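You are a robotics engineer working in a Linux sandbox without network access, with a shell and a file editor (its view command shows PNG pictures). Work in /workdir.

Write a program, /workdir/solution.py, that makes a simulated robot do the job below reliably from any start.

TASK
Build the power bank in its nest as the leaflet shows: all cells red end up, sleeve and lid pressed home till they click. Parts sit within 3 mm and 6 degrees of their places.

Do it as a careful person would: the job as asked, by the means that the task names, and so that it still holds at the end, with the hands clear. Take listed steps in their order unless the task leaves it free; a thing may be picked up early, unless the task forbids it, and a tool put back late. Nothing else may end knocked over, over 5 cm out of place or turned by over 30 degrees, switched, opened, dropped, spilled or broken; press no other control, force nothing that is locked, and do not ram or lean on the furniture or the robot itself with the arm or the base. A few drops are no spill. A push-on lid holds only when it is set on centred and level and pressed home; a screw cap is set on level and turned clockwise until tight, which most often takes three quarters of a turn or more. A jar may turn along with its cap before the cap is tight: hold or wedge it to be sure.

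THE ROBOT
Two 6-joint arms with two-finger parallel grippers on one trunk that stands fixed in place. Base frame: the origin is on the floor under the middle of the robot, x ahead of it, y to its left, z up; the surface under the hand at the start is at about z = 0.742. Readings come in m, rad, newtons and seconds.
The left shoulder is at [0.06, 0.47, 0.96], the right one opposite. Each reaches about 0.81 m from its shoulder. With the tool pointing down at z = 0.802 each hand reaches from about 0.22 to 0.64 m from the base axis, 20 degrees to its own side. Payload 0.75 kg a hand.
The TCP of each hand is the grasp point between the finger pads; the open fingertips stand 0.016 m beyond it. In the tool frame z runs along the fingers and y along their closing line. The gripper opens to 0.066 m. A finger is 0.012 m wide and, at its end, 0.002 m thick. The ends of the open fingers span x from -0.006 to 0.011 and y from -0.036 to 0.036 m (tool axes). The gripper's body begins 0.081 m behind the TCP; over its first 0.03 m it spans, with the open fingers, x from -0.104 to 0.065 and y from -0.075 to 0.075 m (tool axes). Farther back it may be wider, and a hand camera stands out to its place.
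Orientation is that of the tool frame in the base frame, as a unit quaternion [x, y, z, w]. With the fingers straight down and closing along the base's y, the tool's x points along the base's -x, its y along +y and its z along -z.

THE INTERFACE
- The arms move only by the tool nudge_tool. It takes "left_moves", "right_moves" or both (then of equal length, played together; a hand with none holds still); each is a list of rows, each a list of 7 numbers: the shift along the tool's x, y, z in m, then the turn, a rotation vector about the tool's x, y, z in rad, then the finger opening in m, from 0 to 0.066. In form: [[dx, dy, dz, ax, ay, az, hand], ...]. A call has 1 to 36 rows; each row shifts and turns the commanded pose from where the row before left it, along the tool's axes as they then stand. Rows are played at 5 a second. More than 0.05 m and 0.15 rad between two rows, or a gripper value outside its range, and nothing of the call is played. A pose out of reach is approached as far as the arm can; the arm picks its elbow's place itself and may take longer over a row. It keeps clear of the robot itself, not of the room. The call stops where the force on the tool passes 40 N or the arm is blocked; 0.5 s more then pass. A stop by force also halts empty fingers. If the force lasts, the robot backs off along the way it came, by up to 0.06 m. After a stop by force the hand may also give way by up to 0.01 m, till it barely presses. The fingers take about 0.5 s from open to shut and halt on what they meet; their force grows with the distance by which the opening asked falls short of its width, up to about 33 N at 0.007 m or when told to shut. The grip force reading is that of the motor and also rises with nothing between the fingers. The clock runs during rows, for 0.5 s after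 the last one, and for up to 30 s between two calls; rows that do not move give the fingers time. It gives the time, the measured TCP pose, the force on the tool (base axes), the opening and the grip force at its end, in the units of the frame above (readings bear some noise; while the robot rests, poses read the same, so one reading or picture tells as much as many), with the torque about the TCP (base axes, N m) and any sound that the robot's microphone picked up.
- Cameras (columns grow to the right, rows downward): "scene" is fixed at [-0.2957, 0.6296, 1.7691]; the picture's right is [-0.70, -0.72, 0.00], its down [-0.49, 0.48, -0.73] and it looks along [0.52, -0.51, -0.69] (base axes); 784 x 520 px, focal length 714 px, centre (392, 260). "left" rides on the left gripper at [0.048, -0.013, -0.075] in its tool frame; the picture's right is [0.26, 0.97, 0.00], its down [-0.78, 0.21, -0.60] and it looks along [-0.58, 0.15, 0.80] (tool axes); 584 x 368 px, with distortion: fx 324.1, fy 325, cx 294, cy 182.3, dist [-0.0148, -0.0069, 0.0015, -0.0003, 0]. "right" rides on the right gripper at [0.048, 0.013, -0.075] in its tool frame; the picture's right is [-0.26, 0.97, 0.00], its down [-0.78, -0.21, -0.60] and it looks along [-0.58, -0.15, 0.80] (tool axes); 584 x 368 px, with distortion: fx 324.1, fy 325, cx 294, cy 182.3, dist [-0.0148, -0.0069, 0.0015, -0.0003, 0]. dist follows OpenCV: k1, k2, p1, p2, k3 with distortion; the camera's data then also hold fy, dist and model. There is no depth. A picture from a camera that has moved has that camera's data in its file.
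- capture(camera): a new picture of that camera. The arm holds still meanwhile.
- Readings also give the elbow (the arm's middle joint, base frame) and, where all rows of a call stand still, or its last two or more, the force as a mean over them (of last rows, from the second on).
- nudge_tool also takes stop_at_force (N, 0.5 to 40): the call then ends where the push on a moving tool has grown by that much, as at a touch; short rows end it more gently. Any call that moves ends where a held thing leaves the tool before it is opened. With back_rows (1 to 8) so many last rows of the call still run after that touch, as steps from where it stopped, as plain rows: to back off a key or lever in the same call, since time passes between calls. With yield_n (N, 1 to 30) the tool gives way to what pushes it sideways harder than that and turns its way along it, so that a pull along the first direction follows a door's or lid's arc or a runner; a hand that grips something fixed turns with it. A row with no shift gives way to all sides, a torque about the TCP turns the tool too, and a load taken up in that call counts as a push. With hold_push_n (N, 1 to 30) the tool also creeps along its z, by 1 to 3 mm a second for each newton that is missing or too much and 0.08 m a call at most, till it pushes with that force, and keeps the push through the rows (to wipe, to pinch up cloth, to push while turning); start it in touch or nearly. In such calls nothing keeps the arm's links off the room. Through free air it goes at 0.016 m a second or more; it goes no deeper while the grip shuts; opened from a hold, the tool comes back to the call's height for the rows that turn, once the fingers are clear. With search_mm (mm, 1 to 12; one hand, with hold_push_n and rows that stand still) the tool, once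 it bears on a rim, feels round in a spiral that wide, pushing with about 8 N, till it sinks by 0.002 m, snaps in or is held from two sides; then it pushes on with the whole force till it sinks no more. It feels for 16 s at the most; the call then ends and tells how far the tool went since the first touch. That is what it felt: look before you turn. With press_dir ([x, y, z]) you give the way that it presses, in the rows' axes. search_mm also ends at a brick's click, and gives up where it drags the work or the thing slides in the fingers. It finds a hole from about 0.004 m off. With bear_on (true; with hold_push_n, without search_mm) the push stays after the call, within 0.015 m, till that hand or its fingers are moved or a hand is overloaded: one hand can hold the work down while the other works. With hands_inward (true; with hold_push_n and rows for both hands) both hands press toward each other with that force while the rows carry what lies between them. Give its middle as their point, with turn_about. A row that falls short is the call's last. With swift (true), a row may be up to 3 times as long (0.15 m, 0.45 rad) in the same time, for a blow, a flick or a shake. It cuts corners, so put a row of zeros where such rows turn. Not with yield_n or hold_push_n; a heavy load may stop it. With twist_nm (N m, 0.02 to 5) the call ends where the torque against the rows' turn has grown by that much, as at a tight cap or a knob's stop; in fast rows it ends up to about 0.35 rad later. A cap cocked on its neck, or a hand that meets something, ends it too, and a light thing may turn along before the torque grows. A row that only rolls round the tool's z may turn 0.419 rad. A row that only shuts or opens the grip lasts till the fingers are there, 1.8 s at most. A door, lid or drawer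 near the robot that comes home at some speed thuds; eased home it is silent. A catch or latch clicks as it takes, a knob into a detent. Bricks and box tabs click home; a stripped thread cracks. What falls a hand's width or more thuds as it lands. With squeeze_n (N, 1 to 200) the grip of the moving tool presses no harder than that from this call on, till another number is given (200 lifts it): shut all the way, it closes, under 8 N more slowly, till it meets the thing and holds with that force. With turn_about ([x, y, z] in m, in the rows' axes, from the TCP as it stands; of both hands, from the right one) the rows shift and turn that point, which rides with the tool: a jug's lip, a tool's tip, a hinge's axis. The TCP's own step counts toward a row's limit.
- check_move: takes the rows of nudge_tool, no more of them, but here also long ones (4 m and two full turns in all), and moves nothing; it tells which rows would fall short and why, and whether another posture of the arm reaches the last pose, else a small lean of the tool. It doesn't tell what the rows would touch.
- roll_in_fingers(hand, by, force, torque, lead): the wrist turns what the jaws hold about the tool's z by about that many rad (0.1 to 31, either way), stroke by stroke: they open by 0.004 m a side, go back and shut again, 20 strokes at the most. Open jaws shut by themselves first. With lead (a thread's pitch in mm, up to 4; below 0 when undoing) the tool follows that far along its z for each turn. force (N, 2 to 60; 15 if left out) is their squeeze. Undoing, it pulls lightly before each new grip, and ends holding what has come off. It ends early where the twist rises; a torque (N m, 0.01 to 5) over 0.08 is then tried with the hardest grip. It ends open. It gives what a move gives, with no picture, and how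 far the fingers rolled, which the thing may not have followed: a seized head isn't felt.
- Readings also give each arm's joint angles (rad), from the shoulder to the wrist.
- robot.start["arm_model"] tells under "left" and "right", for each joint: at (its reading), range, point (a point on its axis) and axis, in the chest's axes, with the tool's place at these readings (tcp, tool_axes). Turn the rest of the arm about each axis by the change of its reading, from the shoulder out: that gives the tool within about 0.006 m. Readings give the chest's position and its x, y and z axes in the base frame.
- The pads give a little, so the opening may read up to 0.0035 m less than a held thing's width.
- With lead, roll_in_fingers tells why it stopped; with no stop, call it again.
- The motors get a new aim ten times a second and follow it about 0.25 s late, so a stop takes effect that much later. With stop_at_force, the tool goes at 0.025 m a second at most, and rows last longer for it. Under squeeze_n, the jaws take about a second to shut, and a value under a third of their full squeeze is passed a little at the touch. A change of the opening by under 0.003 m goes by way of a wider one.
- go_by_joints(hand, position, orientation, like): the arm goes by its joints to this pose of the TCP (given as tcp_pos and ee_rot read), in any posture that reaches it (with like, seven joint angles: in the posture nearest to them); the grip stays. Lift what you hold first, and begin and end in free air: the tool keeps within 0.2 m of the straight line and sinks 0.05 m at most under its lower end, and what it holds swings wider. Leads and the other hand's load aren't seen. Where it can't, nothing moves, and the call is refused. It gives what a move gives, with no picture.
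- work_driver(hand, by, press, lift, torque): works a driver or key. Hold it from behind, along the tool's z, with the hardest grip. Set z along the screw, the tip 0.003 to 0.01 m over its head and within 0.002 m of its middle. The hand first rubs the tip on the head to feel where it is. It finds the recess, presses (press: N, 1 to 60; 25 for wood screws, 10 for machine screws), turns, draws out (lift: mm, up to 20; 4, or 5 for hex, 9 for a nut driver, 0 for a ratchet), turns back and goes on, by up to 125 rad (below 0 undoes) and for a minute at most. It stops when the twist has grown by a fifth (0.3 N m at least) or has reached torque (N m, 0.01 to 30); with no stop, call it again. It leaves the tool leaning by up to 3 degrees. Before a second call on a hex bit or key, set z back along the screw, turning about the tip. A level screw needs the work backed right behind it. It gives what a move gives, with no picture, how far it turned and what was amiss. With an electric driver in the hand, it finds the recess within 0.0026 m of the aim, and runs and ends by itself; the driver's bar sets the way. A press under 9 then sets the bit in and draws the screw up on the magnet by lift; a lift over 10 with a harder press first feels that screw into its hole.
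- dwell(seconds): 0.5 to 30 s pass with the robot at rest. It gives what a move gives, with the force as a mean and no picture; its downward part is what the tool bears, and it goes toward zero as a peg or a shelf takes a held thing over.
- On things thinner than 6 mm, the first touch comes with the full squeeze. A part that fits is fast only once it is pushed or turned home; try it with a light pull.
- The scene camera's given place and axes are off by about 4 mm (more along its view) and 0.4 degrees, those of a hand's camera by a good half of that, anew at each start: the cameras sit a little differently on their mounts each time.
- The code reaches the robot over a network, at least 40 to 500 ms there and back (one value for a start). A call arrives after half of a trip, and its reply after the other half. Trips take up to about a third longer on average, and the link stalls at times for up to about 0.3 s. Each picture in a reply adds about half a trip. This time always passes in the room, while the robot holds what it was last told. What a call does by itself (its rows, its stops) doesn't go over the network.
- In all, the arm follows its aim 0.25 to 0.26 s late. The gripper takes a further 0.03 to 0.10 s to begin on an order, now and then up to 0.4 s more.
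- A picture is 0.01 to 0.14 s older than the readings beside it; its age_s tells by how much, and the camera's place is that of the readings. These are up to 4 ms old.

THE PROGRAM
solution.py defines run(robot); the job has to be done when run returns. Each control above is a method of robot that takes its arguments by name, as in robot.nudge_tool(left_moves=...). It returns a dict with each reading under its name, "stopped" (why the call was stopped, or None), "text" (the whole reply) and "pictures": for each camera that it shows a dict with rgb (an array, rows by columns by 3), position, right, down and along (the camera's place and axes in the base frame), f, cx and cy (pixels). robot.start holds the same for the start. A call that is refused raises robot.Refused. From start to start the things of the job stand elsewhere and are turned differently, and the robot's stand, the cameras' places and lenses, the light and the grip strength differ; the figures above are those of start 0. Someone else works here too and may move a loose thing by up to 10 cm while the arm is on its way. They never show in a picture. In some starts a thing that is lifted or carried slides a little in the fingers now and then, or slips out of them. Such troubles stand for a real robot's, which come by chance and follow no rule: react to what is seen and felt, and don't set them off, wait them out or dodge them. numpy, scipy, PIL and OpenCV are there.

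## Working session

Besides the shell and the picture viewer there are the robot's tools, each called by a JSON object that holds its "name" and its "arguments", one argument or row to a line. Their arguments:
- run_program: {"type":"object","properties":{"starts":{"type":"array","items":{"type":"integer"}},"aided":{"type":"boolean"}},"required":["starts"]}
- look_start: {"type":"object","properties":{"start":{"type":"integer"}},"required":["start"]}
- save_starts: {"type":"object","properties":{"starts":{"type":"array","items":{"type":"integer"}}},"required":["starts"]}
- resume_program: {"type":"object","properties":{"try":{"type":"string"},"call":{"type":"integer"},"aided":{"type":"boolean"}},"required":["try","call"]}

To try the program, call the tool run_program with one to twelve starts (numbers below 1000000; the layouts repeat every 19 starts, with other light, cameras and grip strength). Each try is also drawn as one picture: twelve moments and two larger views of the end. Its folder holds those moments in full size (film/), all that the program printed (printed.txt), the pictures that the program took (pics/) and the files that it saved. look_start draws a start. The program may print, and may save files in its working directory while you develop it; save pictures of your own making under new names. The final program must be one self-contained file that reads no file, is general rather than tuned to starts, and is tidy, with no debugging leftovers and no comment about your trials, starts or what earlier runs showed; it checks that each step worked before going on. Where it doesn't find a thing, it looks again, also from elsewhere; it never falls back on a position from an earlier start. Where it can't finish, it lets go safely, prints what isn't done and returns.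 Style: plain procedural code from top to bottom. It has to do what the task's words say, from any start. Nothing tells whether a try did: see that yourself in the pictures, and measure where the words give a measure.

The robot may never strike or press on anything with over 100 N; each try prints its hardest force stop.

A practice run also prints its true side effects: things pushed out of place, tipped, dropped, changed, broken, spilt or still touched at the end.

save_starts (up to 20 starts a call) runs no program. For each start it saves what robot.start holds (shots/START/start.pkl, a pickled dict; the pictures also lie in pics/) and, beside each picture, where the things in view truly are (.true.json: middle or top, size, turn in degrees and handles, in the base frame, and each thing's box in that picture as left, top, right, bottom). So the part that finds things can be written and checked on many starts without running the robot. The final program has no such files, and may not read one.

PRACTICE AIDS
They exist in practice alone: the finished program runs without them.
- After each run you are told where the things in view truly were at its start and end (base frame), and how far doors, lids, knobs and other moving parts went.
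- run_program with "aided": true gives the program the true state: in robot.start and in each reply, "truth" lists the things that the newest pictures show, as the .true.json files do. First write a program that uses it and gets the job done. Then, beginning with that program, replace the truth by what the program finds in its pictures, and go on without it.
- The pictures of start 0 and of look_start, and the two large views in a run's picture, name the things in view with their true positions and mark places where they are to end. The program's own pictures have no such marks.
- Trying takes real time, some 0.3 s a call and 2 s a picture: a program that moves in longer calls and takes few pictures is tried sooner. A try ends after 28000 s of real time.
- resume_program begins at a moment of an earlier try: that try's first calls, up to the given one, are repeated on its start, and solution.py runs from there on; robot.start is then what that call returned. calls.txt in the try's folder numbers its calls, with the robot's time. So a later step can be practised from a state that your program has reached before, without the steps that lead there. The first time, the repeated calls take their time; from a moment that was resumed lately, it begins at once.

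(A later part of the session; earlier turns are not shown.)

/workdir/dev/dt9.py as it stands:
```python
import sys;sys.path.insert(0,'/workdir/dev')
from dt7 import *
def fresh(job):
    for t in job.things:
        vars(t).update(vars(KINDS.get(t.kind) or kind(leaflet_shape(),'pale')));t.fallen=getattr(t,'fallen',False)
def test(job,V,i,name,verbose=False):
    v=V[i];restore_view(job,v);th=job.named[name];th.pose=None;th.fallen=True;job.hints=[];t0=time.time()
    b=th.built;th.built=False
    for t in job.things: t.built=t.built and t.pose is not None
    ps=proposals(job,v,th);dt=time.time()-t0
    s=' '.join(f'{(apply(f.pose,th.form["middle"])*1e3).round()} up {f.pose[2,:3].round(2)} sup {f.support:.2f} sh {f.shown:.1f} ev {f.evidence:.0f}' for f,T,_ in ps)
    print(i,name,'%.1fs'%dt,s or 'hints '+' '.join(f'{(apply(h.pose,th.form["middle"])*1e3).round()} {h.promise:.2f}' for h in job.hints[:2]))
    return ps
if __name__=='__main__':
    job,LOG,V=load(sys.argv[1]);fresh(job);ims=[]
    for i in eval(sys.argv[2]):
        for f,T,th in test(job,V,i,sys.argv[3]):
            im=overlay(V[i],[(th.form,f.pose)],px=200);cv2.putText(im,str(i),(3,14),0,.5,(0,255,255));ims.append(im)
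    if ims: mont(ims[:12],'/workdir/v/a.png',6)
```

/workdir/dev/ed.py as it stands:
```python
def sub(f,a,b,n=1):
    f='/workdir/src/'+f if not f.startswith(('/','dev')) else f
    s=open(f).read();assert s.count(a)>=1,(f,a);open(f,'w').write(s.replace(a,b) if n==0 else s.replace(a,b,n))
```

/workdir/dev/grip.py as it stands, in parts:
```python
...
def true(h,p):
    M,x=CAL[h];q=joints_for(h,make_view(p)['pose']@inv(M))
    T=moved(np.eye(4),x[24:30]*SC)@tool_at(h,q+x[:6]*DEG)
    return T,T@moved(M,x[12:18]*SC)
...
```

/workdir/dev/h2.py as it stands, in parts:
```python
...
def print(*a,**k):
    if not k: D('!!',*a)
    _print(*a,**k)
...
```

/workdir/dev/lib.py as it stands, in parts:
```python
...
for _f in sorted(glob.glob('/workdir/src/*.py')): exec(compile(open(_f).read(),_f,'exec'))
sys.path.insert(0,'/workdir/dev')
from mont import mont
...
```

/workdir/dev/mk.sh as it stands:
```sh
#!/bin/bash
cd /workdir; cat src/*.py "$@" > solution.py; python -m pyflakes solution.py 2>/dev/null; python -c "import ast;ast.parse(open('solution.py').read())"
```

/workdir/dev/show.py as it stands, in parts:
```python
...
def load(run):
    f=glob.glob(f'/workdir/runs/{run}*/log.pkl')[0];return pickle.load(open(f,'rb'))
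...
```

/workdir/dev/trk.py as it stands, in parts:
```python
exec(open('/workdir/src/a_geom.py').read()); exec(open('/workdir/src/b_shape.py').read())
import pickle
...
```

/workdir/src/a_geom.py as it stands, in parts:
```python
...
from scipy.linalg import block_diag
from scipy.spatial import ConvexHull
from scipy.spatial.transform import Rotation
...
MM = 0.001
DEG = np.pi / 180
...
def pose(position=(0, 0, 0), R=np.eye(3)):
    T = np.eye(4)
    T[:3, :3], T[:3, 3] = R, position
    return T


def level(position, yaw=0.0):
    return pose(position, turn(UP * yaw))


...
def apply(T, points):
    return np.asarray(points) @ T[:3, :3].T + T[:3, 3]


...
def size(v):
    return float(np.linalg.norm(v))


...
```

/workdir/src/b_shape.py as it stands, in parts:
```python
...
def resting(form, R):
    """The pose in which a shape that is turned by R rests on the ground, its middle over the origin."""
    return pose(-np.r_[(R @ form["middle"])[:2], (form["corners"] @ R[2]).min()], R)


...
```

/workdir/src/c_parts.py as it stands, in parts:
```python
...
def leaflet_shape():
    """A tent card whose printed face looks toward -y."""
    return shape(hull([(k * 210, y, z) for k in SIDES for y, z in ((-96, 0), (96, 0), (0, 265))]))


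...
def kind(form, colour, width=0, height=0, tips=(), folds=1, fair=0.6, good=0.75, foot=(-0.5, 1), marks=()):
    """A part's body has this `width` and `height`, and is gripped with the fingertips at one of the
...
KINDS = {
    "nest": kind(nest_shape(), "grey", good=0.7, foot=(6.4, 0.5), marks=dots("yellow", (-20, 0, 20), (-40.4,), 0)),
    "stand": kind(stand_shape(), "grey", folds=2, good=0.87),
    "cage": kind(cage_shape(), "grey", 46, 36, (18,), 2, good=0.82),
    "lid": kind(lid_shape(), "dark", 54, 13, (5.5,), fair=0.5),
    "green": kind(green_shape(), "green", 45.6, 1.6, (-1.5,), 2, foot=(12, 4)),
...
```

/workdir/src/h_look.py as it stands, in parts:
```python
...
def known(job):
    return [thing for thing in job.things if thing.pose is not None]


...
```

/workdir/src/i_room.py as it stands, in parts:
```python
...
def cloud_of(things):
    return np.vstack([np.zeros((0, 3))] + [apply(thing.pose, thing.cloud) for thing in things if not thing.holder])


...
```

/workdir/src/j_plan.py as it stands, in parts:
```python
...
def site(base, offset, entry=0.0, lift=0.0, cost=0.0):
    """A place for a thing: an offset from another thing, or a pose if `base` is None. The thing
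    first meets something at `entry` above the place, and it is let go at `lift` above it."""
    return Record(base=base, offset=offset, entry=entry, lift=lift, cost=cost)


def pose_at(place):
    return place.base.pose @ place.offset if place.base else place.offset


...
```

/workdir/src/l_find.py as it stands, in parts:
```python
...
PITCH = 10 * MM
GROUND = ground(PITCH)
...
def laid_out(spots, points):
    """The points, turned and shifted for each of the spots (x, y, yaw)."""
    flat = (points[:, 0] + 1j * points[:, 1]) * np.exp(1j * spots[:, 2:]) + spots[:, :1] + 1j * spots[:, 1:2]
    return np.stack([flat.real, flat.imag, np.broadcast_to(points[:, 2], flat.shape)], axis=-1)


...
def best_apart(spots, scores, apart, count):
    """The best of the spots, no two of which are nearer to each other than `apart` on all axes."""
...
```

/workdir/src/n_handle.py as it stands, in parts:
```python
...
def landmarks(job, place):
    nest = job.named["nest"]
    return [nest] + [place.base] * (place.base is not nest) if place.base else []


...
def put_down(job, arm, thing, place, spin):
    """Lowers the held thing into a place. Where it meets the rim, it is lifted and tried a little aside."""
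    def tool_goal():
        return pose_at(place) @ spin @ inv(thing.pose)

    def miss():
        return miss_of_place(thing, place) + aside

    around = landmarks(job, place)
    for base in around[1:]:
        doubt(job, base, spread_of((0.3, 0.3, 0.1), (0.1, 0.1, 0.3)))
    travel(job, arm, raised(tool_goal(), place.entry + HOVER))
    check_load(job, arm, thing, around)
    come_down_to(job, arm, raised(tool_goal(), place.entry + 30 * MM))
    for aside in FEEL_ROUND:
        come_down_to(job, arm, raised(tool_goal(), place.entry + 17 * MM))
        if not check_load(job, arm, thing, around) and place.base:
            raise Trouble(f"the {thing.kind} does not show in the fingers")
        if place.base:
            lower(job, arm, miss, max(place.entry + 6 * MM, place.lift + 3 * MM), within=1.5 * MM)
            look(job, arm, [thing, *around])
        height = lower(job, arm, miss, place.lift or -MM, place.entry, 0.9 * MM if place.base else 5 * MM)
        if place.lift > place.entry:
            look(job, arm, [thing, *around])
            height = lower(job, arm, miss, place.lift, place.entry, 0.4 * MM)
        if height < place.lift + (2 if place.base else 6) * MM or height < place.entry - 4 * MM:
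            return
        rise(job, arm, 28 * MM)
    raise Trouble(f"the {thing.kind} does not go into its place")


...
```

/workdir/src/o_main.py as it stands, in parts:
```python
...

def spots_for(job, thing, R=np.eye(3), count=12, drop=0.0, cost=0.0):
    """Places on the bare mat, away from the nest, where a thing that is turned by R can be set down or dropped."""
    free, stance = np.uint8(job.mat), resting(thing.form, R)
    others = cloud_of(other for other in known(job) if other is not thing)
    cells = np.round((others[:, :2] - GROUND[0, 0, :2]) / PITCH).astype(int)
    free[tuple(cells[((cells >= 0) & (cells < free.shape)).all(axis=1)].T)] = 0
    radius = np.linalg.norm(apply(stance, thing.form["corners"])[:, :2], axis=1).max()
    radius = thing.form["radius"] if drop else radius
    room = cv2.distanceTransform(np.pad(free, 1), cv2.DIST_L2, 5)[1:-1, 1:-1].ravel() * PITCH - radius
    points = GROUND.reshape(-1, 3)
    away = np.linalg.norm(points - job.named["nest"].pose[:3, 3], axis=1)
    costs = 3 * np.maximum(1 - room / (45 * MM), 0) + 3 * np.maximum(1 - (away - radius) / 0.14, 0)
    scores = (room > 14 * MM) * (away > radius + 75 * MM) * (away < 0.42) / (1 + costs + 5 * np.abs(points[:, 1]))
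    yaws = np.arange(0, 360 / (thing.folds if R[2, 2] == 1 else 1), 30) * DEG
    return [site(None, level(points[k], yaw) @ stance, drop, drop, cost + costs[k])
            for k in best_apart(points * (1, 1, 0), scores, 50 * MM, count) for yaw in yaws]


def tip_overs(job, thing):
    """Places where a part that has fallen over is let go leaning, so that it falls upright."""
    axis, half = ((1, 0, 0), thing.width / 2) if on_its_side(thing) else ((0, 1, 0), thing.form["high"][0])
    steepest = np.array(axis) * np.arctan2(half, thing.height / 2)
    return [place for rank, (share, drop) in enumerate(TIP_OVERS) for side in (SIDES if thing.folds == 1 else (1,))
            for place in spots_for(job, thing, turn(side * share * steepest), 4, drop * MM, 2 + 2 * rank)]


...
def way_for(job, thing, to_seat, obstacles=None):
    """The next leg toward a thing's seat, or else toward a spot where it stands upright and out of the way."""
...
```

```bash
cd /workdir; cat > /tmp/e.py <<'E'
import sys,re;sys.path.insert(0,'/workdir/dev')
from ed import sub
s=open('src/o_main.py').read()
a=s.index('def spots_for(');b=s.index('def tip_overs(')
s=s[:a]+'''def room_on_mat(job, thing, points):
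    """How far points are from the edge of the bare mat, and from all things but this one."""
    def indices(points):
        return np.moveaxis(points[..., :2] - GROUND[0, 0, :2], -1, 0) / PITCH

    free = np.uint8(job.mat)
    taken = np.round(indices(cloud_of(other for other in known(job) if other is not thing))).astype(int)
    free[tuple(np.clip(taken.T, 0, np.array(free.shape) - 1).T)] = 0
    room = cv2.distanceTransform(np.pad(free, 1), cv2.DIST_L2, 5)[1:-1, 1:-1] * PITCH
    return map_coordinates(room, indices(points), order=1)


def spots_for(job, thing, R=np.eye(3), count=12, drop=0.0, cost=0.0):
    """Places on the bare mat, away from the nest, where a thing that is turned by R can be set down or dropped."""
    stance = resting(thing.form, R)
    half = np.abs(apply(stance, thing.form["corners"]))[:, :2].max(axis=0)
    if drop:
        half = np.maximum(half, thing.form["high"][:2]) + 4 * MM + 0.2 * drop
    footprint = np.array(list(itertools.product(*np.linspace(-half, half, 5).T, [0])))
    points, yaws = GROUND[job.mat], np.arange(0, 360 / (thing.folds if R[2, 2] == 1 else 1), 30) * DEG
    spots = np.c_[np.repeat(points[:, :2], len(yaws), axis=0), np.tile(yaws, len(points))]
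    room = room_on_mat(job, thing, laid_out(spots, footprint)).min(axis=1).reshape(-1, len(yaws))
    away = np.linalg.norm(points - job.named["nest"].pose[:3, 3], axis=1, keepdims=True) - size(half)
    costs = 3 * np.maximum(1 - room / (45 * MM), 0) + 3 * np.maximum(1 - away / 0.14, 0)
    scores = (room > 14 * MM) * (away > 70 * MM) * (away < 0.39) / (1 + costs + 5 * np.abs(points[:, 1:2]))
    return [site(None, level(points[k], yaws[i]) @ stance, drop, drop, cost + costs[k, i])
            for k in best_apart(points * (1, 1, 0), scores.mean(axis=1), 45 * MM, count) for i in np.flatnonzero(scores[k])]


'''+s[b:]
open('src/o_main.py','w').write(s)
sub('a_geom.py','from scipy.spatial import ConvexHull','from scipy.ndimage import map_coordinates\nfrom scipy.spatial import ConvexHull')
sub('n_handle.py','''    around = landmarks(job, place)
''','''    around, seated = landmarks(job, place), place.lift + (2 if place.base else 6) * MM
''')
sub('n_handle.py','''        if height < place.lift + (2 if place.base else 6) * MM or height < place.entry - 4 * MM:
            return
''','''        if height < max(seated, place.entry - 4 * MM):
            return
        seated = min(seated, height - 0.8 * MM)
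''')
E
python /tmp/e.py; dev/mk.sh; cat dev/lib.py | head -30; cat > /tmp/t.py <<'E'
import sys;sys.path.insert(0,'/workdir/dev')
from lib import *
import time
def loadck(f):
    job=pickle.load(open(f,'rb'))
    for t in job.things: vars(t).update(vars(KINDS.get(t.kind) or kind(leaflet_shape(),'pale')))
    return job
for r in ('033_start10','033_start6','033_start12','033_start16','033_start11','033_start9'):
    job=loadck(sorted(glob.glob(f'/workdir/runs/{r}/ck_*'))[0]);t0=time.time()
    print(r,job.mat.sum(),[(n,len(spots_for(job,job.named[n]))) for n in ('cap','cell 1','sleeve','green') if job.named[n].pose is not None],len(tip_overs(job,job.named['cap'])),'%.1f'%(time.time()-t0))
    leg=way_for(job,job.named['cap'],True);print('   ',leg and (leg.cost,leg.final,pose_at(leg.place)[:3,3]))
E
python /tmp/t.py
```

```text
import glob,pickle,json,time,sys,os
for _f in sorted(glob.glob('/workdir/src/*.py')): exec(compile(open(_f).read(),_f,'exec'))
sys.path.insert(0,'/workdir/dev')
from mont import mont
np.set_printoptions(precision=2,suppress=True,linewidth=200)
SC=np.repeat([MM,DEG],3)
def overlay(view,items,blinds=(),S=3,box=None,pad=12,px=520,gamma=0.8):
    im=cv2.resize((255*(view.rgb[:,:,::-1]/255)**gamma).astype('u1'),None,fx=S,fy=S,interpolation=cv2.INTER_CUBIC);U=[]
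    for form,T in items:
        rows,_=visible_edges(view,form,T,[(f,t,0) for f,t in items if t is not T]+list(blinds));u=project(view,apply(T,rows[:,:3]))
        for p in u: cv2.circle(im,tuple(np.round(((p+.5)*S-.5)*8).astype(int)),9,(255,0,255),-1,cv2.LINE_AA,3)
        U.append(u)
    if box=='all': return cv2.resize(im,None,fx=px/im.shape[1],fy=px/im.shape[1],interpolation=cv2.INTER_AREA)[::-1,::-1].copy()
    U=np.vstack(U)
    if box is None: c=(U.min(0)+U.max(0))/2;r=np.ptp(U,axis=0).max()/2+pad
    else: c,r=np.array(box[:2]),box[2]
    A=np.array([[-1,0,(c[0]+r)*S],[0,-1,(c[1]+r)*S]])*(px/(2*r*S))
    return cv2.warpAffine(im,A,(px,px),flags=cv2.INTER_AREA)
def bundle(build,par,free,views,Ts,iters=6,R=2.0):
    par=dict(par)
    for it in range(iters):
        form=build(par);forms=[build({**par,k:par[k]+1e-2}) for k in free]
        N=len(free)+6*len(views);H=np.eye(N)*1e-2;b=np.zeros(N);rs=[]
        for i,(v,T) in enumerate(zip(views,Ts)):
            eye=v.pose[:3,3];E=edges_seen_from(form,apply(inv(T),eye));P=apply(T,E[:,:3])
            ok=~hidden(form,T,eye,P)&unhidden(v,P,getattr(v,'blinds',()))
            u,n,mo=outline(v,E[ok],T)
            off,w=nearest_edges(v,u,n,E[ok,9],R);w=w*E[ok,10]/(1+(off/(R/3))**2)**2
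            J=np.zeros((ok.sum(),N))
            for j,f in enumerate(forms):
033_start10 1602 [('cap', 16), ('cell 1', 12), ('sleeve', 18), ('green', 26)] 90 0.2
    (np.float64(23.839054787652554), np.False_, array([0.38, 0.  , 0.74]))
033_start6 2067 [('cap', 32), ('cell 1', 12), ('sleeve', 16), ('green', 35)] 140 0.3
    (np.float64(4.826219967195345), np.True_, array([ 0.45, -0.  ,  0.75]))
033_start12 1893 [('cap', 17), ('cell 1', 12), ('sleeve', 12), ('green', 30)] 62 0.2
    (np.float64(5.45197584051693), np.True_, array([0.45, 0.  , 0.75]))
033_start16 1927 [('cap', 25), ('cell 1', 12), ('sleeve', 15), ('green', 28)] 144 0.2
    (np.float64(4.546879549047644), np.True_, array([0.46, 0.  , 0.75]))
033_start11 2012 [('cap', 18), ('cell 1', 12), ('sleeve', 17), ('green', 31)] 68 0.2
    (np.float64(4.233683430847451), np.True_, array([0.45, 0.  , 0.75]))
033_start9 1910 [('cap', 26), ('cell 1', 12), ('sleeve', 17), ('green', 30)] 102 0.2
    (np.float64(8.613225750856568), np.True_, array([0.5 , 0.  , 0.75]))
```

```bash
cd /workdir; dev/mk.sh dev/h2.py
```

```text
(no output)
```

{"name": "run_program", "arguments": {
  "starts": [3,8,13,14,15,17]
}}

```text
start 3: the program ran to its end; ended at 1380 s after 803 calls; force stops 0; side effects: none; picture: runs/035_start3/film.png
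truly, at the start (base frame, m): bottom cap middle [0.389, 0.126, 0.749], turned -121.0 degrees; green contact board middle [0.514, -0.225, 0.756], turned -94.0 degrees; cell cage middle [0.385, 0.392, 0.782], turned -170.0 degrees; cell middle [0.603, 0.346, 0.749], turned -93.0 degrees; cell middle [0.447, 0.31, 0.774], turned -27.0 degrees; cell middle [0.611, 0.234, 0.749], turned 93.0 degrees; cell middle [0.519, 0.161, 0.779], turned 30.0 degrees; cell middle [0.543, 0.017, 0.756], turned -103.0 degrees; cell middle [0.503, -0.039, 0.781], turned 166.0 degrees; blue contact board middle [0.508, -0.325, 0.759], turned -94.0 degrees; power button middle [0.435, -0.264, 0.748], turned -80.0 degrees; sleeve middle [0.38, -0.367, 0.781], turned -52.0 degrees; port lid middle [0.375, -0.034, 0.749], turned -89.0 degrees; cell stand middle [0.519, 0.181, 0.753], turned -90.0 degrees; board rest middle [0.508, -0.325, 0.748], turned -94.0 degrees; leaflet middle [0.668, -0.026, 0.873], turned -91.0 degrees
truly, at the end (base frame, m): bottom cap middle [0.5, -0.05, 0.755], turned -90.0 degrees; cell cage middle [0.5, -0.05, 0.798], turned -90.0 degrees; cell middle [0.489, -0.028, 0.791], turned -142.0 degrees; cell middle [0.51, -0.072, 0.791], turned 11.0 degrees; cell middle [0.679, 0.223, 0.749], turned -79.0 degrees; cell middle [0.489, -0.05, 0.791], turned 89.0 degrees; cell middle [0.511, -0.028, 0.791], turned -33.0 degrees; cell middle [0.489, -0.072, 0.791], turned 157.0 degrees; blue contact board middle [0.508, -0.325, 0.759], turned -94.0 degrees; red control board middle [0.502, -0.425, 0.76], turned -94.0 degrees; power button middle [0.435, -0.264, 0.748], turned -80.0 degrees; sleeve middle [0.38, -0.367, 0.781], turned -52.0 degrees; board rest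 middle [0.508, -0.325, 0.748], turned -94.0 degrees; charger middle [0.343, -0.725, 0.753], turned -90.0 degrees; boxed phone middle [0.22, -0.725, 0.75], turned -88.0 degrees; cable box middle [0.44, -0.725, 0.749], turned -92.0 degrees
Setback: the left arm did not get there (stopped in row 7 (left hand): the held thing left the tool; the commanded pose is now the measured one).
Setback: the cell is not where it was.
Setback: the cage does not sit in its place.
Setback: no way is found to take the cell to its place.
Setback: no way is found to take the cell to its place.
Setback: no way is found to take the cell to its place.
Setback: no way is found to take the cell to its place.
Setback: no way is found to take the cell to its place.
Setback: the fingers cannot get at the cell.
Not done: cell, blue, red, button, sleeve, lid.
c6~ c2~ c2~ c2~ c3~ c3~ c1~ cap green cage cage c6 c2 c5 c3 c4 slide slide slide | calls 803 views 143 cpu 259

start 8: the program ran to its end; ended at 1191 s after 733 calls; force stops 0; side effects: none; picture: runs/035_start8/film.png
truly, at the start (base frame, m): bottom cap middle [0.367, 0.374, 0.749], turned -179.0 degrees; green contact board middle [0.444, -0.153, 0.756], turned -94.0 degrees; cell cage middle [0.341, 0.153, 0.782], turned 174.0 degrees; cell middle [0.608, 0.377, 0.772], turned -46.0 degrees; cell middle [0.345, 0.312, 0.774], turned 64.0 degrees; cell middle [0.397, 0.29, 0.774], turned -68.0 degrees; cell middle [0.461, 0.21, 0.779], turned 31.0 degrees; cell middle [0.498, 0.077, 0.774], turned -96.0 degrees; cell middle [0.306, 0.038, 0.774], turned 36.0 degrees; blue contact board middle [0.438, -0.253, 0.759], turned -94.0 degrees; red control board middle [0.432, -0.352, 0.76], turned -94.0 degrees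; sleeve middle [0.334, -0.148, 0.781], turned 58.0 degrees; port lid middle [0.369, 0.027, 0.749], turned 84.0 degrees; cell stand middle [0.46, 0.23, 0.753], turned -89.0 degrees; leaflet middle [0.627, -0.005, 0.873], turned -90.0 degrees; board rest middle [0.438, -0.253, 0.748], turned -94.0 degrees
truly, at the end (base frame, m): bottom cap middle [0.45, -0.001, 0.755], turned -90.0 degrees; red control board middle [0.451, 0.0, 0.836], turned -89.0 degrees; power button middle [0.439, 0.0, 0.84], turned 62.0 degrees; sleeve middle [0.45, -0.001, 0.795], turned -90.0 degrees; port lid middle [0.45, -0.001, 0.837], turned -89.0 degrees; charger middle [0.293, -0.675, 0.753], turned -90.0 degrees; boxed phone middle [0.17, -0.675, 0.75], turned -88.0 degrees; cable box middle [0.39, -0.675, 0.749], turned -92.0 degrees; board rest middle [0.438, -0.253, 0.748], turned -94.0 degrees; cell stand middle [0.459, 0.231, 0.753], turned -90.0 degrees
Setback: the green does not sit in its place.
The power bank is built; sleeve and lid have clicked.
cap green slide cage c3 c2 c6 c4 c1 c5 blue red button sleeve <snap> lid~ lid <snap> <pop> <snap> | calls 733 views 126 cpu 125

start 13: the program ran to its end; ended at 923 s after 651 calls; force stops 0; side effects: none; picture: runs/035_start13/film.png
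truly, at the start (base frame, m): bottom cap middle [0.432, -0.032, 0.749], turned -178.0 degrees; green contact board middle [0.564, -0.253, 0.756], turned -93.0 degrees; cell cage middle [0.439, 0.199, 0.782], turned -103.0 degrees; cell middle [0.654, 0.352, 0.749], turned -89.0 degrees; cell middle [0.601, 0.189, 0.774], turned 24.0 degrees; cell middle [0.457, 0.131, 0.774], turned -51.0 degrees; cell middle [0.547, 0.166, 0.779], turned 30.0 degrees; cell middle [0.595, -0.029, 0.751], turned -90.0 degrees; cell middle [0.412, -0.128, 0.774], turned 163.0 degrees; blue contact board middle [0.559, -0.353, 0.759], turned -93.0 degrees; red control board middle [0.555, -0.453, 0.76], turned -93.0 degrees; power button middle [0.487, -0.203, 0.748], turned -65.0 degrees; sleeve middle [0.442, -0.428, 0.781], turned 81.0 degrees; port lid middle [0.439, -0.284, 0.749], turned -115.0 degrees; board rest middle [0.559, -0.353, 0.748], turned -93.0 degrees; cell stand middle [0.547, 0.186, 0.753], turned -90.0 degrees
truly, at the end (base frame, m): bottom cap middle [0.55, -0.1, 0.755], turned -90.0 degrees; cell cage middle [0.55, -0.1, 0.798], turned -90.0 degrees; cell middle [0.539, -0.078, 0.791], turned -114.0 degrees; cell middle [0.539, -0.1, 0.791], turned -33.0 degrees; cell middle [0.562, -0.077, 0.791], turned -33.0 degrees; cell middle [0.562, -0.121, 0.791], turned -57.0 degrees; cell middle [0.595, -0.029, 0.751], turned -90.0 degrees; cell middle [0.54, -0.121, 0.791], turned 97.0 degrees; blue contact board middle [0.559, -0.353, 0.759], turned -93.0 degrees; red control board middle [0.555, -0.453, 0.76], turned -93.0 degrees; power button middle [0.487, -0.203, 0.748], turned -65.0 degrees; sleeve middle [0.442, -0.428, 0.781], turned 81.0 degrees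; port lid middle [0.439, -0.284, 0.749], turned -115.0 degrees; divider middle [0.336, 0.755, 0.787], turned 0.0 degrees; divider middle [0.368, 0.755, 0.787], turned 0.0 degrees; board rest middle [0.559, -0.353, 0.748], turned -93.0 degrees
Setback: the cell is not where it was.
Setback: no way is found to take the cell to its place.
Setback: the fingers cannot get at the cell.
Setback: no way is found to take the cell to its place.
Setback: the fingers cannot get at the cell.
Setback: no way is found to take the cell to its place.
Setback: the fingers cannot get at the cell.
Not done: cell, blue, red, button, sleeve, lid.
c5~ c5~ c5~ cap green cage~ cage c6 c2 c5 c3~ c3 c4~ c4 slide slide slide | calls 651 views 122 cpu 207

start 14: the program ran to its end; ended at 1035 s after 771 calls; force stops 0; side effects: none; picture: runs/035_start14/film.png
truly, at the start (base frame, m): bottom cap middle [0.35, 0.066, 0.749], turned 158.0 degrees; green contact board middle [0.464, -0.172, 0.756], turned -91.0 degrees; cell cage middle [0.316, 0.276, 0.782], turned -110.0 degrees; cell middle [0.338, 0.376, 0.774], turned -140.0 degrees; cell middle [0.465, 0.305, 0.779], turned -50.0 degrees; cell middle [0.33, 0.205, 0.774], turned 128.0 degrees; cell middle [0.56, 0.248, 0.749], turned 87.0 degrees; cell middle [0.328, 0.153, 0.774], turned -123.0 degrees; cell middle [0.412, 0.063, 0.756], turned -12.0 degrees; blue contact board middle [0.463, -0.272, 0.759], turned -91.0 degrees; red control board middle [0.461, -0.372, 0.76], turned -91.0 degrees; power button middle [0.357, -0.181, 0.748], turned 125.0 degrees; sleeve middle [0.323, -0.094, 0.781], turned -55.0 degrees; port lid middle [0.35, -0.362, 0.749], turned 4.0 degrees; cell stand middle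 [0.465, 0.245, 0.753], turned -90.0 degrees; leaflet middle [0.622, -0.008, 0.873], turned -92.0 degrees
truly, at the end (base frame, m): bottom cap middle [0.45, 0.0, 0.755], turned -90.0 degrees; cell cage middle [0.451, 0.001, 0.797], turned 90.0 degrees; cell middle [0.462, 0.001, 0.791], turned 5.0 degrees; cell middle [0.462, -0.021, 0.791], turned 12.0 degrees; cell middle [0.462, 0.023, 0.791], turned -152.0 degrees; cell middle [0.44, 0.001, 0.791], turned 167.0 degrees; cell middle [0.44, -0.021, 0.791], turned 19.0 degrees; blue contact board middle [0.451, 0.001, 0.827], turned -90.0 degrees; red control board middle [0.452, 0.001, 0.836], turned -90.0 degrees; power button middle [0.439, 0.001, 0.84], turned -1.0 degrees; sleeve middle [0.45, 0.0, 0.797], turned -90.0 degrees; port lid middle [0.45, 0.0, 0.839], turned -90.0 degrees; charger middle [0.293, -0.675, 0.753], turned -90.0 degrees; boxed phone middle [0.17, -0.675, 0.75], turned -88.0 degrees; cable box middle [0.39, -0.675, 0.749], turned -92.0 degrees; board rest middle [0.463, -0.272, 0.748], turned -91.0 degrees
The power bank is built; sleeve and lid have clicked.
c4~ c1~ c1~ cap green cage c2 c4 c1 c3 c5 c6 blue red button sleeve <snap> lid <snap, pop> | calls 771 views 134 cpu 140

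start 15: the program ran to its end; ended at 1594 s after 1064 calls; force stops 0; side effects: none; picture: runs/035_start15/film.png
truly, at the start (base frame, m): bottom cap middle [0.389, 0.363, 0.749], turned -12.0 degrees; green contact board middle [0.515, -0.22, 0.756], turned -90.0 degrees; cell cage middle [0.365, 0.049, 0.782], turned 159.0 degrees; cell middle [0.381, 0.247, 0.774], turned 92.0 degrees; cell middle [0.359, 0.188, 0.774], turned 72.0 degrees; cell middle [0.506, 0.233, 0.779], turned -4.0 degrees; cell middle [0.545, 0.193, 0.774], turned -171.0 degrees; cell middle [0.342, 0.111, 0.774], turned -84.0 degrees; cell middle [0.499, -0.034, 0.781], turned -36.0 degrees; blue contact board middle [0.515, -0.32, 0.759], turned -90.0 degrees; red control board middle [0.515, -0.42, 0.76], turned -90.0 degrees; power button middle [0.39, -0.17, 0.748], turned -171.0 degrees; sleeve middle [0.357, -0.057, 0.781], turned -78.0 degrees; port lid middle [0.391, -0.242, 0.749], turned -57.0 degrees; cell stand middle [0.508, 0.214, 0.753], turned -84.0 degrees; board rest middle [0.515, -0.32, 0.748], turned -90.0 degrees
truly, at the end (base frame, m): bottom cap middle [0.5, -0.05, 0.755], turned 90.0 degrees; green contact board middle [0.501, -0.05, 0.757], turned -90.0 degrees; cell cage middle [0.501, -0.049, 0.797], turned -90.0 degrees; cell middle [0.489, -0.027, 0.791], turned -179.0 degrees; cell middle [0.511, -0.071, 0.791], turned 145.0 degrees; cell middle [0.489, -0.049, 0.791], turned -12.0 degrees; cell middle [0.512, -0.049, 0.791], turned 95.0 degrees; cell middle [0.511, -0.028, 0.791], turned -119.0 degrees; cell middle [0.489, -0.071, 0.791], turned -37.0 degrees; red control board middle [0.502, -0.049, 0.836], turned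 -90.0 degrees; power button middle [0.489, -0.049, 0.84], turned 101.0 degrees; sleeve middle [0.5, -0.05, 0.797], turned -90.0 degrees; port lid middle [0.5, -0.05, 0.839], turned -90.0 degrees; board rest middle [0.515, -0.32, 0.748], turned -90.0 degrees; charger middle [0.343, -0.725, 0.753], turned -90.0 degrees; boxed phone middle [0.22, -0.725, 0.75], turned -88.0 degrees
Setback: the green does not sit in its place.
Setback: the cage is not where it was.
Setback: there is no click.
Setback: there is no click.
Setback: there is no click.
Not done: pressing home a catch that popped open.
c3~ cap green slide cage~ cage cage~ cage c3 c5 c4 c6 c2 c1 blue red button sleeve <snap> lid lid~ lid lid lid~ lid <snap> <pop> | calls 1064 views 173 cpu 160

start 17: the program ran to its end; ended at 997 s after 763 calls; force stops 0; side effects: none; picture: runs/035_start17/film.png
truly, at the start (base frame, m): bottom cap middle [0.406, -0.012, 0.749], turned 7.0 degrees; green contact board middle [0.511, -0.27, 0.756], turned -91.0 degrees; cell cage middle [0.378, 0.202, 0.782], turned -176.0 degrees; cell middle [0.556, 0.299, 0.774], turned 158.0 degrees; cell middle [0.639, 0.243, 0.772], turned 75.0 degrees; cell middle [0.645, 0.166, 0.772], turned -147.0 degrees; cell middle [0.422, 0.055, 0.774], turned -107.0 degrees; cell middle [0.501, 0.101, 0.779], turned 70.0 degrees; cell middle [0.414, -0.128, 0.751], turned -91.0 degrees; blue contact board middle [0.509, -0.37, 0.759], turned -91.0 degrees; red control board middle [0.507, -0.47, 0.76], turned -91.0 degrees; sleeve middle [0.399, -0.547, 0.781], turned -122.0 degrees; port lid middle [0.384, -0.229, 0.749], turned 96.0 degrees; board rest middle [0.509, -0.37, 0.748], turned -91.0 degrees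; cell stand middle [0.501, 0.161, 0.753], turned -90.0 degrees; leaflet middle [0.676, -0.119, 0.873], turned -89.0 degrees
truly, at the end (base frame, m): bottom cap middle [0.501, -0.1, 0.755], turned 90.0 degrees; cell cage middle [0.501, -0.099, 0.797], turned 90.0 degrees; cell middle [0.49, -0.078, 0.791], turned -151.0 degrees; cell middle [0.49, -0.1, 0.791], turned 135.0 degrees; cell middle [0.512, -0.077, 0.791], turned -117.0 degrees; red control board middle [0.502, -0.1, 0.836], turned -90.0 degrees; sleeve middle [0.501, -0.1, 0.795], turned 91.0 degrees; port lid middle [0.501, -0.1, 0.837], turned -90.0 degrees; board rest middle [0.509, -0.37, 0.748], turned -91.0 degrees; divider middle [0.286, 0.755, 0.787], turned 0.0 degrees; divider middle [0.318, 0.755, 0.787], turned 0.0 degrees; divider middle [0.35, 0.755, 0.787], turned 0.0 degrees; divider middle [0.382, 0.755, 0.787], turned 0.0 degrees; divider middle [0.412, 0.755, 0.787], turned 0.0 degrees; divider stand middle [0.365, 0.755, 0.753], turned -90.0 degrees; divider middle [0.446, 0.755, 0.787], turned 0.0 degrees
The power bank is built; sleeve and lid have clicked.
c1~ cap green cage~ cage c1 c6 c5 c4 c2 c3 c3 blue red button sleeve <snap> lid <snap> | calls 763 views 140 cpu 126
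```

```bash
cd /workdir; awk '/== lid/{f=1} f' runs/035_start14/dbg.txt | cut -c1-150 | tail -28; echo; awk '/== lid/{f=1} f' runs/035_start15/dbg.txt | cut -c1-130 | grep -v " F " | grep -v "look\|load" | awk '{ if ($2 ~ /^-?[0-9]/ && $4 < -4.5) next; print }' | head -150
```

```text
[741]        -1.2 0.9 -21.4 p -2.2 s 4.2 F -1.8 -11.9 5.2
[742]        -1.9 0.0 -16.6 p -2.8 s 0.0 F 2.2 -17.3 13.6
[744]     load 0.81/0.8 True
[744]   look132r: lid 0.81/0.8/0.0 nest? 1.00/0.1/0.0
[744]        1.0 0.5 -12.4 p -6.9 s 2.7 F 2.5 -23.5 12.1
[745]        0.5 0.2 -11.8 p -4.8 s 2.5 F 1.9 -19.1 11.0
[746]        -0.0 -0.3 -11.4 p -2.8 s 2.5 F 1.6 -15.7 11.0
[747]        -0.1 -0.4 -8.9 p -2.8 s 2.5 F 1.4 -17.1 13.8
[748]        0.9 -0.1 -6.3 p -2.8 s 2.5  0.5 -15.6 11.3
[749]        0.8 -0.4 -4.1 p -2.6 s 2.5  -2.3 -14.1 8.5
[750]        0.2 -0.0 -2.1 p -2.0 s 2.5  -2.0 -13.5 9.6
[751]        -0.3 -0.9 -2.0 p 0.3 s 2.5  -2.1 -11.4 12.4
[752]        -0.7 -1.2 -1.6 p 2.4 s 1.6  -0.8 -10.3 15.8
[753]        -0.7 -1.2 -1.6 p 4.0 s -0.0  -1.7 -8.6 17.7
[754]        -0.7 -1.2 -1.6 p 4.0 s 0.0  -2.2 -8.6 17.7
[755]        -0.9 -1.1 -1.4 p 3.8 s 0.2  -2.2 -8.1 15.8
[756]   at 0.9 1.1 1.4 0.4 0.2 -0.3 lift 0.0 p 4.0
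[756]        -0.9 -1.1 -1.4 p 4.0 s 4.0  -2.5 -7.9 16.0
[757]    heard snap, pop
[757]        -0.6 -1.4 -0.6 p 7.2 s 4.0  -2.5 -2.9 16.9
[758]        -0.8 -1.7 -0.3 p 10.9 s 4.0  -3.0 3.0 17.9
[759]        -1.2 -1.7 -0.5 p 15.0 s 4.0  -2.1 9.6 18.3
[760]        -2.0 -2.1 -0.2 p 18.7 s 4.0  -2.2 15.6 18.5
[761]        -2.9 -3.2 -0.3 p 22.7 s 4.0  -2.5 20.9 21.0
[762]        -3.6 -3.7 0.3 p 26.0 s 4.0  -2.0 26.3 20.5
[770]   look133r: nest 0.99/0.2/0.0 lid 0.80/1.0/1.8
[771] !! The power bank is built; sleeve and lid have clicked.
[771] !! c4~ c1~ c1~ cap green cage c2 c4 c1 c3 c5 c6 blue red button sleeve <snap> lid <snap, pop> | calls 771 views 134 cpu 140

[837] == lid at 394.5 -242.4 748.4 yaw -56 tilt 0 right final True t 1304
[853]   held 0.6 0.3 -1.3 0.1 0.6 0.3 gap 0.0535
[853]   way lid held seat  right cost 3.5 final True tilt 24 camup True tip 0.0 -0.3 6.1 lift 0 to 503.5 -49.2 831.2 t 0.3
[868]        -0.8 0.1 -4.0 p -2.5 s 2.5  -1.0 -10.4 2.2
[869]        -0.1 -0.1 -2.1 p -1.9 s 2.5  2.1 -8.7 0.4
[870]        -0.3 -0.4 -1.6 p 0.1 s 2.5  2.0 -5.9 1.4
[871]        -0.5 -0.3 -0.8 p 1.8 s 2.2  3.7 -4.2 2.7
[872]        -0.7 -0.5 -0.8 p 3.9 s 0.1  4.2 -3.0 7.0
[873]        -0.6 -0.4 -0.8 p 4.0 s 0.0  4.0 -2.3 5.5
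[874]        -0.6 -0.4 -0.8 p 4.0 s -0.0  4.1 -4.4 9.7
[875]   at 0.5 0.4 0.8 1.1 -0.8 -0.4 lift 0.0 p 4.0
[875]        -0.5 -0.4 -0.8 p 4.0 s 4.0  4.2 -2.9 6.1
[876]        -0.6 -0.5 -0.9 p 8.0 s 4.0  4.2 2.5 9.0
[877]        -0.7 -0.6 -0.9 p 12.0 s 4.0  4.8 9.9 7.3
[878]        -0.9 -0.8 -1.0 p 16.0 s 4.0  4.9 13.8 13.1
[879]        -1.1 -1.0 -1.0 p 20.0 s 4.0  5.3 19.4 15.3
[880]        -1.2 -1.2 -1.0 p 23.8 s 4.0  5.9 27.2 12.6
[881] !! Setback: there is no click.
[882]   way lid held aside  right cost 0.7 final True tilt 24 camup True tip -0.0 -0.4 6.1 lift 0 to 410.0 -360.0 742.0 t 0.3
[882] == lid at 502.2 -46.5 863.5 yaw -90 tilt 4 right final True t 1360
[896]   at 1.4 -0.2 0.3 -0.3 0.2 -0.0 lift 0.0 p 8.0
[903]   way lid  seat  right cost 4.0 final True tilt 24 camup True tip 0.0 0.0 7.5 lift 0 to 503.4 -49.3 831.2 t 0.4
[903] == lid at 411.8 -359.7 749.0 yaw 90 tilt 0 right final True t 1389
[918]   held 1.5 0.4 -3.2 -0.5 0.2 -0.6 gap 0.0535
[918]   way lid held seat  right cost 4.3 final True tilt 24 camup True tip 0.0 -0.3 3.9 lift 0 to 503.4 -49.3 831.2 t 0.3
[937]        -0.9 -0.4 -4.5 p -2.2 s 2.8  -2.6 -11.4 4.9
[938]        -0.6 -0.1 -2.6 p -1.4 s 2.5  -2.0 -10.0 4.9
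[939]        -0.8 -0.4 -2.5 p 1.0 s 2.5  -1.2 -8.8 10.0
[940]        -1.0 -0.5 -2.4 p 3.3 s 0.7  0.2 -6.0 11.3
[941]        -0.8 -0.4 -2.4 p 4.0 s 0.0  0.6 -5.3 11.7
[942]        -0.7 -0.3 -2.5 p 4.0 s 0.0  1.0 -3.7 7.7
[943]   at 0.7 0.4 2.5 0.5 -0.1 -0.1 lift 0.0 p 4.0
[943]        -0.7 -0.4 -2.5 p 4.0 s 4.0  1.5 -5.5 10.9
[944]        -0.6 -0.4 -2.4 p 7.9 s 4.0  1.9 0.9 11.2
[945]        -1.0 -0.5 -2.0 p 11.4 s 4.0  2.3 6.3 12.0
[946]        -0.9 -0.6 -1.8 p 15.2 s 4.0  2.3 12.6 12.4
[947]        -1.0 -0.6 -1.8 p 19.1 s 4.0  2.2 19.1 12.9
[948]        -1.2 -0.8 -1.7 p 22.8 s 4.0  2.9 25.3 12.7
[949] !! Setback: there is no click.
[950]   way lid held seat  right cost 4.3 final True tilt 24 camup True tip -0.1 -0.4 4.0 lift 0 to 503.4 -49.3 831.2 t 0.3
[950] == lid at 504.1 -47.5 863.0 yaw -90 tilt 3 right final True t 1447
[962]        0.6 0.5 -3.9 p -5.4 s 2.5  -3.9 -9.2 -8.8
[963]        0.1 0.4 -3.5 p -3.3 s 2.5  -3.4 -6.4 -7.0
[964]        -0.4 0.0 -3.4 p -1.0 s 2.5  -2.2 -4.8 -3.0
[965]        -1.4 -0.6 -2.9 p 1.0 s 2.5  -1.7 -3.5 0.4
[966]        -1.2 -0.8 -2.4 p 3.0 s 1.0  0.0 -4.3 7.3
[967]        -1.2 -0.7 -2.3 p 3.8 s 0.2  1.1 -5.7 11.7
[968]        -1.0 -0.5 -2.3 p 4.0 s 0.0  1.2 -4.3 9.0
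[969]        -0.9 -0.4 -2.3 p 4.0 s 0.0  1.2 -5.5 11.3
[970]   at 0.7 0.5 2.3 0.3 0.1 -0.0 lift 0.0 p 4.0
[970]        -0.7 -0.5 -2.3 p 4.0 s 4.0  1.0 -5.9 11.6
[971]        -0.8 -0.6 -2.4 p 8.0 s 4.0  1.7 -0.9 14.9
[972]        -1.1 -0.7 -2.4 p 12.0 s 4.0  1.7 5.5 16.2
[973]        -1.3 -0.6 -2.6 p 16.2 s 4.0  2.6 12.9 15.8
[974]        -1.6 -0.7 -2.6 p 20.1 s 4.0  4.1 21.0 12.2
[975]        -1.7 -0.9 -2.5 p 24.0 s 4.0  5.2 24.7 17.4
[976] !! Setback: there is no click.
[977]   way lid held aside  right cost 0.8 final True tilt 26 camup True tip -0.3 -0.4 3.9 lift 0 to 410.0 -360.0 742.0 t 0.3
[977] == lid at 503.7 -45.9 864.2 yaw -90 tilt 2 right final True t 1477
[990]   at 0.9 -0.2 0.4 -0.1 -0.2 0.5 lift 0.0 p 7.9
[997]   way lid  seat  right cost 4.6 final True tilt 28 camup True tip 8.0 0.0 7.8 lift 0 to 503.3 -49.3 831.2 t 0.3
[997] == lid at 411.2 -360.1 748.8 yaw 91 tilt 1 right final True t 1505
[1015]   held 0.5 0.2 -0.9 -0.0 -0.0 -0.5 gap 0.0535
[1015]   way lid held seat  right cost 3.3 final True tilt 28 camup True tip 8.0 -0.2 6.7 lift 0 to 503.4 -49.3 831.2 t 0.3
[1028]        -0.2 -0.3 -3.1 p -2.7 s 2.5  -3.2 -7.7 -4.5
[1029]        -0.2 -0.8 -1.7 p -1.6 s 2.5  -3.5 -7.6 -1.5
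[1030]        -0.4 -0.9 -1.6 p 0.8 s 2.5  -3.5 -5.7 2.4
[1031]        -1.0 -0.7 -1.1 p 2.6 s 1.4  -1.4 -3.8 2.8
[1032]    heard snap
[1032]        -0.4 -0.5 -0.3 p 3.3 s 0.7  -1.2 -4.6 6.5
[1033]        -0.5 -0.5 -0.3 p 3.9 s 0.1  -1.2 -4.7 8.6
[1034]        -0.3 -0.4 -0.3 p 4.0 s 0.0  -1.4 -3.9 6.9
[1035]        -0.3 -0.4 -0.3 p 4.0 s 0.0  -1.5 -5.0 8.9
[1036]   at 0.1 0.3 0.3 1.0 -0.1 -0.3 lift 0.0 p 4.0
[1036]        -0.1 -0.3 -0.3 p 4.0 s 4.0  -1.8 -3.6 5.7
[1037]        -0.3 -0.5 -0.2 p 7.8 s 4.0  -1.5 2.9 5.5
[1038]        -0.7 -0.7 -0.2 p 11.7 s 4.0  -1.7 8.0 8.9
[1039]        -1.0 -0.7 -0.1 p 15.5 s 4.0  -0.9 13.1 11.2
[1041]    heard pop
[1052]        -0.5 0.3 -3.0 p 0.4 s 3.6  -2.6 -2.9 -1.1
[1053]        -1.4 -0.2 -2.8 p 3.8 s 0.2  3.0 0.5 3.4
[1054]        -2.3 -0.3 -3.0 p 4.1 s -0.1  4.2 -2.2 8.4
[1055]        -2.7 -0.4 -2.8 p 3.8 s 0.2  6.0 -6.8 15.0
[1056]        -2.9 -0.4 -2.9 p 4.0 s 4.0  7.6 -5.4 12.2
[1057]        -3.0 -0.4 -2.8 p 7.8 s 4.0  7.0 -1.3 16.5
[1058]        -3.5 -0.5 -2.8 p 11.8 s 4.0  8.2 5.4 17.2
[1059]        -4.4 -0.9 -2.9 p 15.7 s 4.0  8.8 12.0 16.4
[1060]        -6.1 -1.5 -3.1 p 19.8 s 4.0  9.8 17.1 19.1
[1061]        -7.6 -2.1 -3.1 p 23.7 s 4.0  10.4 22.2 20.9
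[1064] !! Not done: pressing home a catch that popped open.
[1064] !! c3~ cap green slide cage~ cage cage~ cage c3 c5 c4 c6 c2 c1 blue red button sleeve <snap> lid lid~ lid lid lid~ lid <sna
```

```bash
cd /workdir; grep -n "look" runs/035_start15/dbg.txt | tail -4 | cut -c1-150; grep -n "== lid" runs/03[012]*/dbg.txt | head; python - <<'E'
import json,glob
f=sorted(glob.glob('/workdir/shots/*/*scene*.true.json')+glob.glob('/workdir/shots/*/pics/*scene*.true.json'))[0]
d=json.load(open(f));print(f)
for t in (d if isinstance(d,list) else d.get('things',d)): print({k:v for k,v in t.items() if k!='box'})
E
```

```text
952:[1020]   look169r: 
958:[1024]   look170r: lid 0.79/0.8/0.0 nest? 0.99/0.0/0.0
978:[1047]   look171r: nest 1.00/0.2/0.0 lid 0.76/1.0/0.9
979:[1049]   look172r: nest 1.00/0.2/0.0
runs/030_start2/dbg.txt:68:[77] == lid at 349.0 154.4 745.9 yaw 61 tilt 177 left final False t 139
runs/030_start2/dbg.txt:90:[96] == lid at 350.1 157.2 744.6 yaw 60 tilt 179 left final True t 165
runs/030_start2/dbg.txt:134:[137] == lid at 329.4 174.2 748.1 yaw 60 tilt 179 left final False t 235
runs/031_start4/dbg.txt:72:[79] == lid at 330.0 -154.0 748.5 yaw 120 tilt 179 right final True t 162
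/workdir/shots/0/pics/000_scene.true.json
{'name': 'bottom cap', 'centre': [0.288, -0.068, 0.749], 'size': [0.076, 0.054, 0.013], 'yaw': 90.0, 'tilt': 0, 'foot_top_z': [0.742, 0.755]}
{'name': 'green contact board', 'centre': [0.411, -0.188, 0.756], 'size': [0.068, 0.046, 0.003], 'yaw': -93.0, 'tilt': 0, 'foot_top_z': [0.755, 0.758]}
{'name': 'cell cage', 'centre': [0.322, 0.296, 0.782], 'size': [0.068, 0.046, 0.08], 'yaw': 54.0, 'tilt': 0, 'foot_top_z': [0.742, 0.822]}
{'name': 'cell', 'centre': [0.483, 0.282, 0.772], 'size': [0.018, 0.018, 0.065], 'yaw': -49.0, 'tilt': 0, 'foot_top_z': [0.74, 0.805]}
{'name': 'cell', 'centre': [0.415, 0.305, 0.779], 'size': [0.018, 0.018, 0.065], 'yaw': -50.0, 'tilt': 0, 'foot_top_z': [0.747, 0.812]}
{'name': 'cell', 'centre': [0.415, 0.265, 0.779], 'size': [0.018, 0.018, 0.065], 'yaw': -10.0, 'tilt': 0, 'foot_top_z': [0.747, 0.812]}
{'name': 'cell', 'centre': [0.415, 0.225, 0.779], 'size': [0.018, 0.018, 0.065], 'yaw': 30.0, 'tilt': 0, 'foot_top_z': [0.747, 0.812]}
{'name': 'cell', 'centre': [0.299, 0.186, 0.774], 'size': [0.018, 0.018, 0.065], 'yaw': -163.0, 'tilt': 0, 'foot_top_z': [0.742, 0.807]}
{'name': 'cell', 'centre': [0.315, 0.067, 0.774], 'size': [0.018, 0.018, 0.065], 'yaw': 27.0, 'tilt': 0, 'foot_top_z': [0.742, 0.807]}
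{'name': 'blue contact board', 'centre': [0.405, -0.287, 0.759], 'size': [0.066, 0.044, 0.008], 'yaw': -93.0, 'tilt': 0, 'foot_top_z': [0.755, 0.763]}
{'name': 'red control board', 'centre': [0.4, -0.387, 0.76], 'size': [0.066, 0.044, 0.01], 'yaw': -93.0, 'tilt': 0, 'foot_top_z': [0.755, 0.765]}
{'name': 'power button', 'centre': [0.339, 0.019, 0.748], 'size': [0.012, 0.012, 0.012], 'yaw': 69.0, 'tilt': 0, 'foot_top_z': [0.742, 0.753]}
{'name': 'sleeve', 'centre': [0.298, -0.441, 0.781], 'size': [0.076, 0.054, 0.079], 'yaw': -167.0, 'tilt': 0, 'foot_top_z': [0.742, 0.821]}
{'name': 'port lid', 'centre': [0.239, 0.064, 0.749], 'size': [0.076, 0.054, 0.013], 'yaw': -74.0, 'tilt': 0, 'foot_top_z': [0.742, 0.755]}
{'name': 'leaflet', 'centre': [0.57, -0.005, 0.873], 'size': [0.42, 0.193, 0.265], 'yaw': -91.0, 'tilt': 0, 'foot_top_z': [0.74, 1.005]}
{'name': 'cell stand', 'centre': [0.415, 0.245, 0.753], 'size': [0.25, 0.044, 0.023], 'yaw': -90.0, 'tilt': 0, 'foot_top_z': [0.742, 0.765]}
```

```bash
cd /workdir; sed -n 68,74p runs/030_start2/dbg.txt | cut -c1-150;  sed -n 72,76p runs/031_start4/dbg.txt | cut -c1-150; cat dev/cz.py; python dev/cz.py "[('035_start15',171,'lid'),('035_start14',133,'lid'),('033_start10',142,'lid'),('035_start17',139,'lid'),('033_start9',118,'lid'),('035_start8',125,'lid')]" 3 520
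```

```text
[77] == lid at 349.0 154.4 745.9 yaw 61 tilt 177 left final False t 139
[79]   look23l: lid 0.63/1.0/2.3
[82]   look24l: lid 0.56/1.0/0.3
[82]        0.4 -1.8 -23.8 p -0.9 s 8.0 F 0.5 -6.3 0.2
[83]        1.8 -1.0 -15.3 p -1.3 s 7.6 F -1.2 -4.7 -6.5
[84]        2.3 -1.5 -7.3 p -1.6 s 0.0 F -1.3 -3.6 -10.7
[85]        -0.1 -0.0 -7.1 p -1.9 s 3.5 F -2.0 -4.7 -10.1
[79] == lid at 330.0 -154.0 748.5 yaw 120 tilt 179 right final True t 162
[81]   look27r: nest? 0.98/0.1/0.1 lid 0.84/0.8/0.7 cell 6 0.87/0.3/0.2
[84]   look28r: lid 0.81/0.7/0.1
[84]        0.8 0.1 -19.4 p -0.5 s 8.0 F -3.1 -6.3 -1.6
[85]        2.2 3.6 -9.7 p -2.2 s 0.0 F -3.1 -10.6 -4.6
import sys;sys.path.insert(0,'/workdir/dev')
from dt9 import *
ims=[]
for run,i,name in eval(sys.argv[1]):
    job,LOG,V=load(run);fresh(job);v=V[i];v.rgb=cv2.imdecode(v.jpg,1);t=job.named[name]
    u=project(v,apply(v.poses[name],t.form['corners']));c=(u.min(0)+u.max(0))/2;r=np.ptp(u,axis=0).max()/2+8;px=int(sys.argv[3])
    crop=cv2.warpAffine(v.rgb[:,:,::-1],np.array([[-1,0,c[0]+r],[0,-1,c[1]+r]])*px/(2*r),(px,px),flags=cv2.INTER_CUBIC)
    im=(255*np.clip(crop/np.percentile(crop,99),0,1)**.8).astype('u1');cv2.putText(im,f'{i} {name}',(3,14),0,.5,(0,255,255));ims.append(im)
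mont(ims,'/workdir/v/a.png',int(sys.argv[2]))
```

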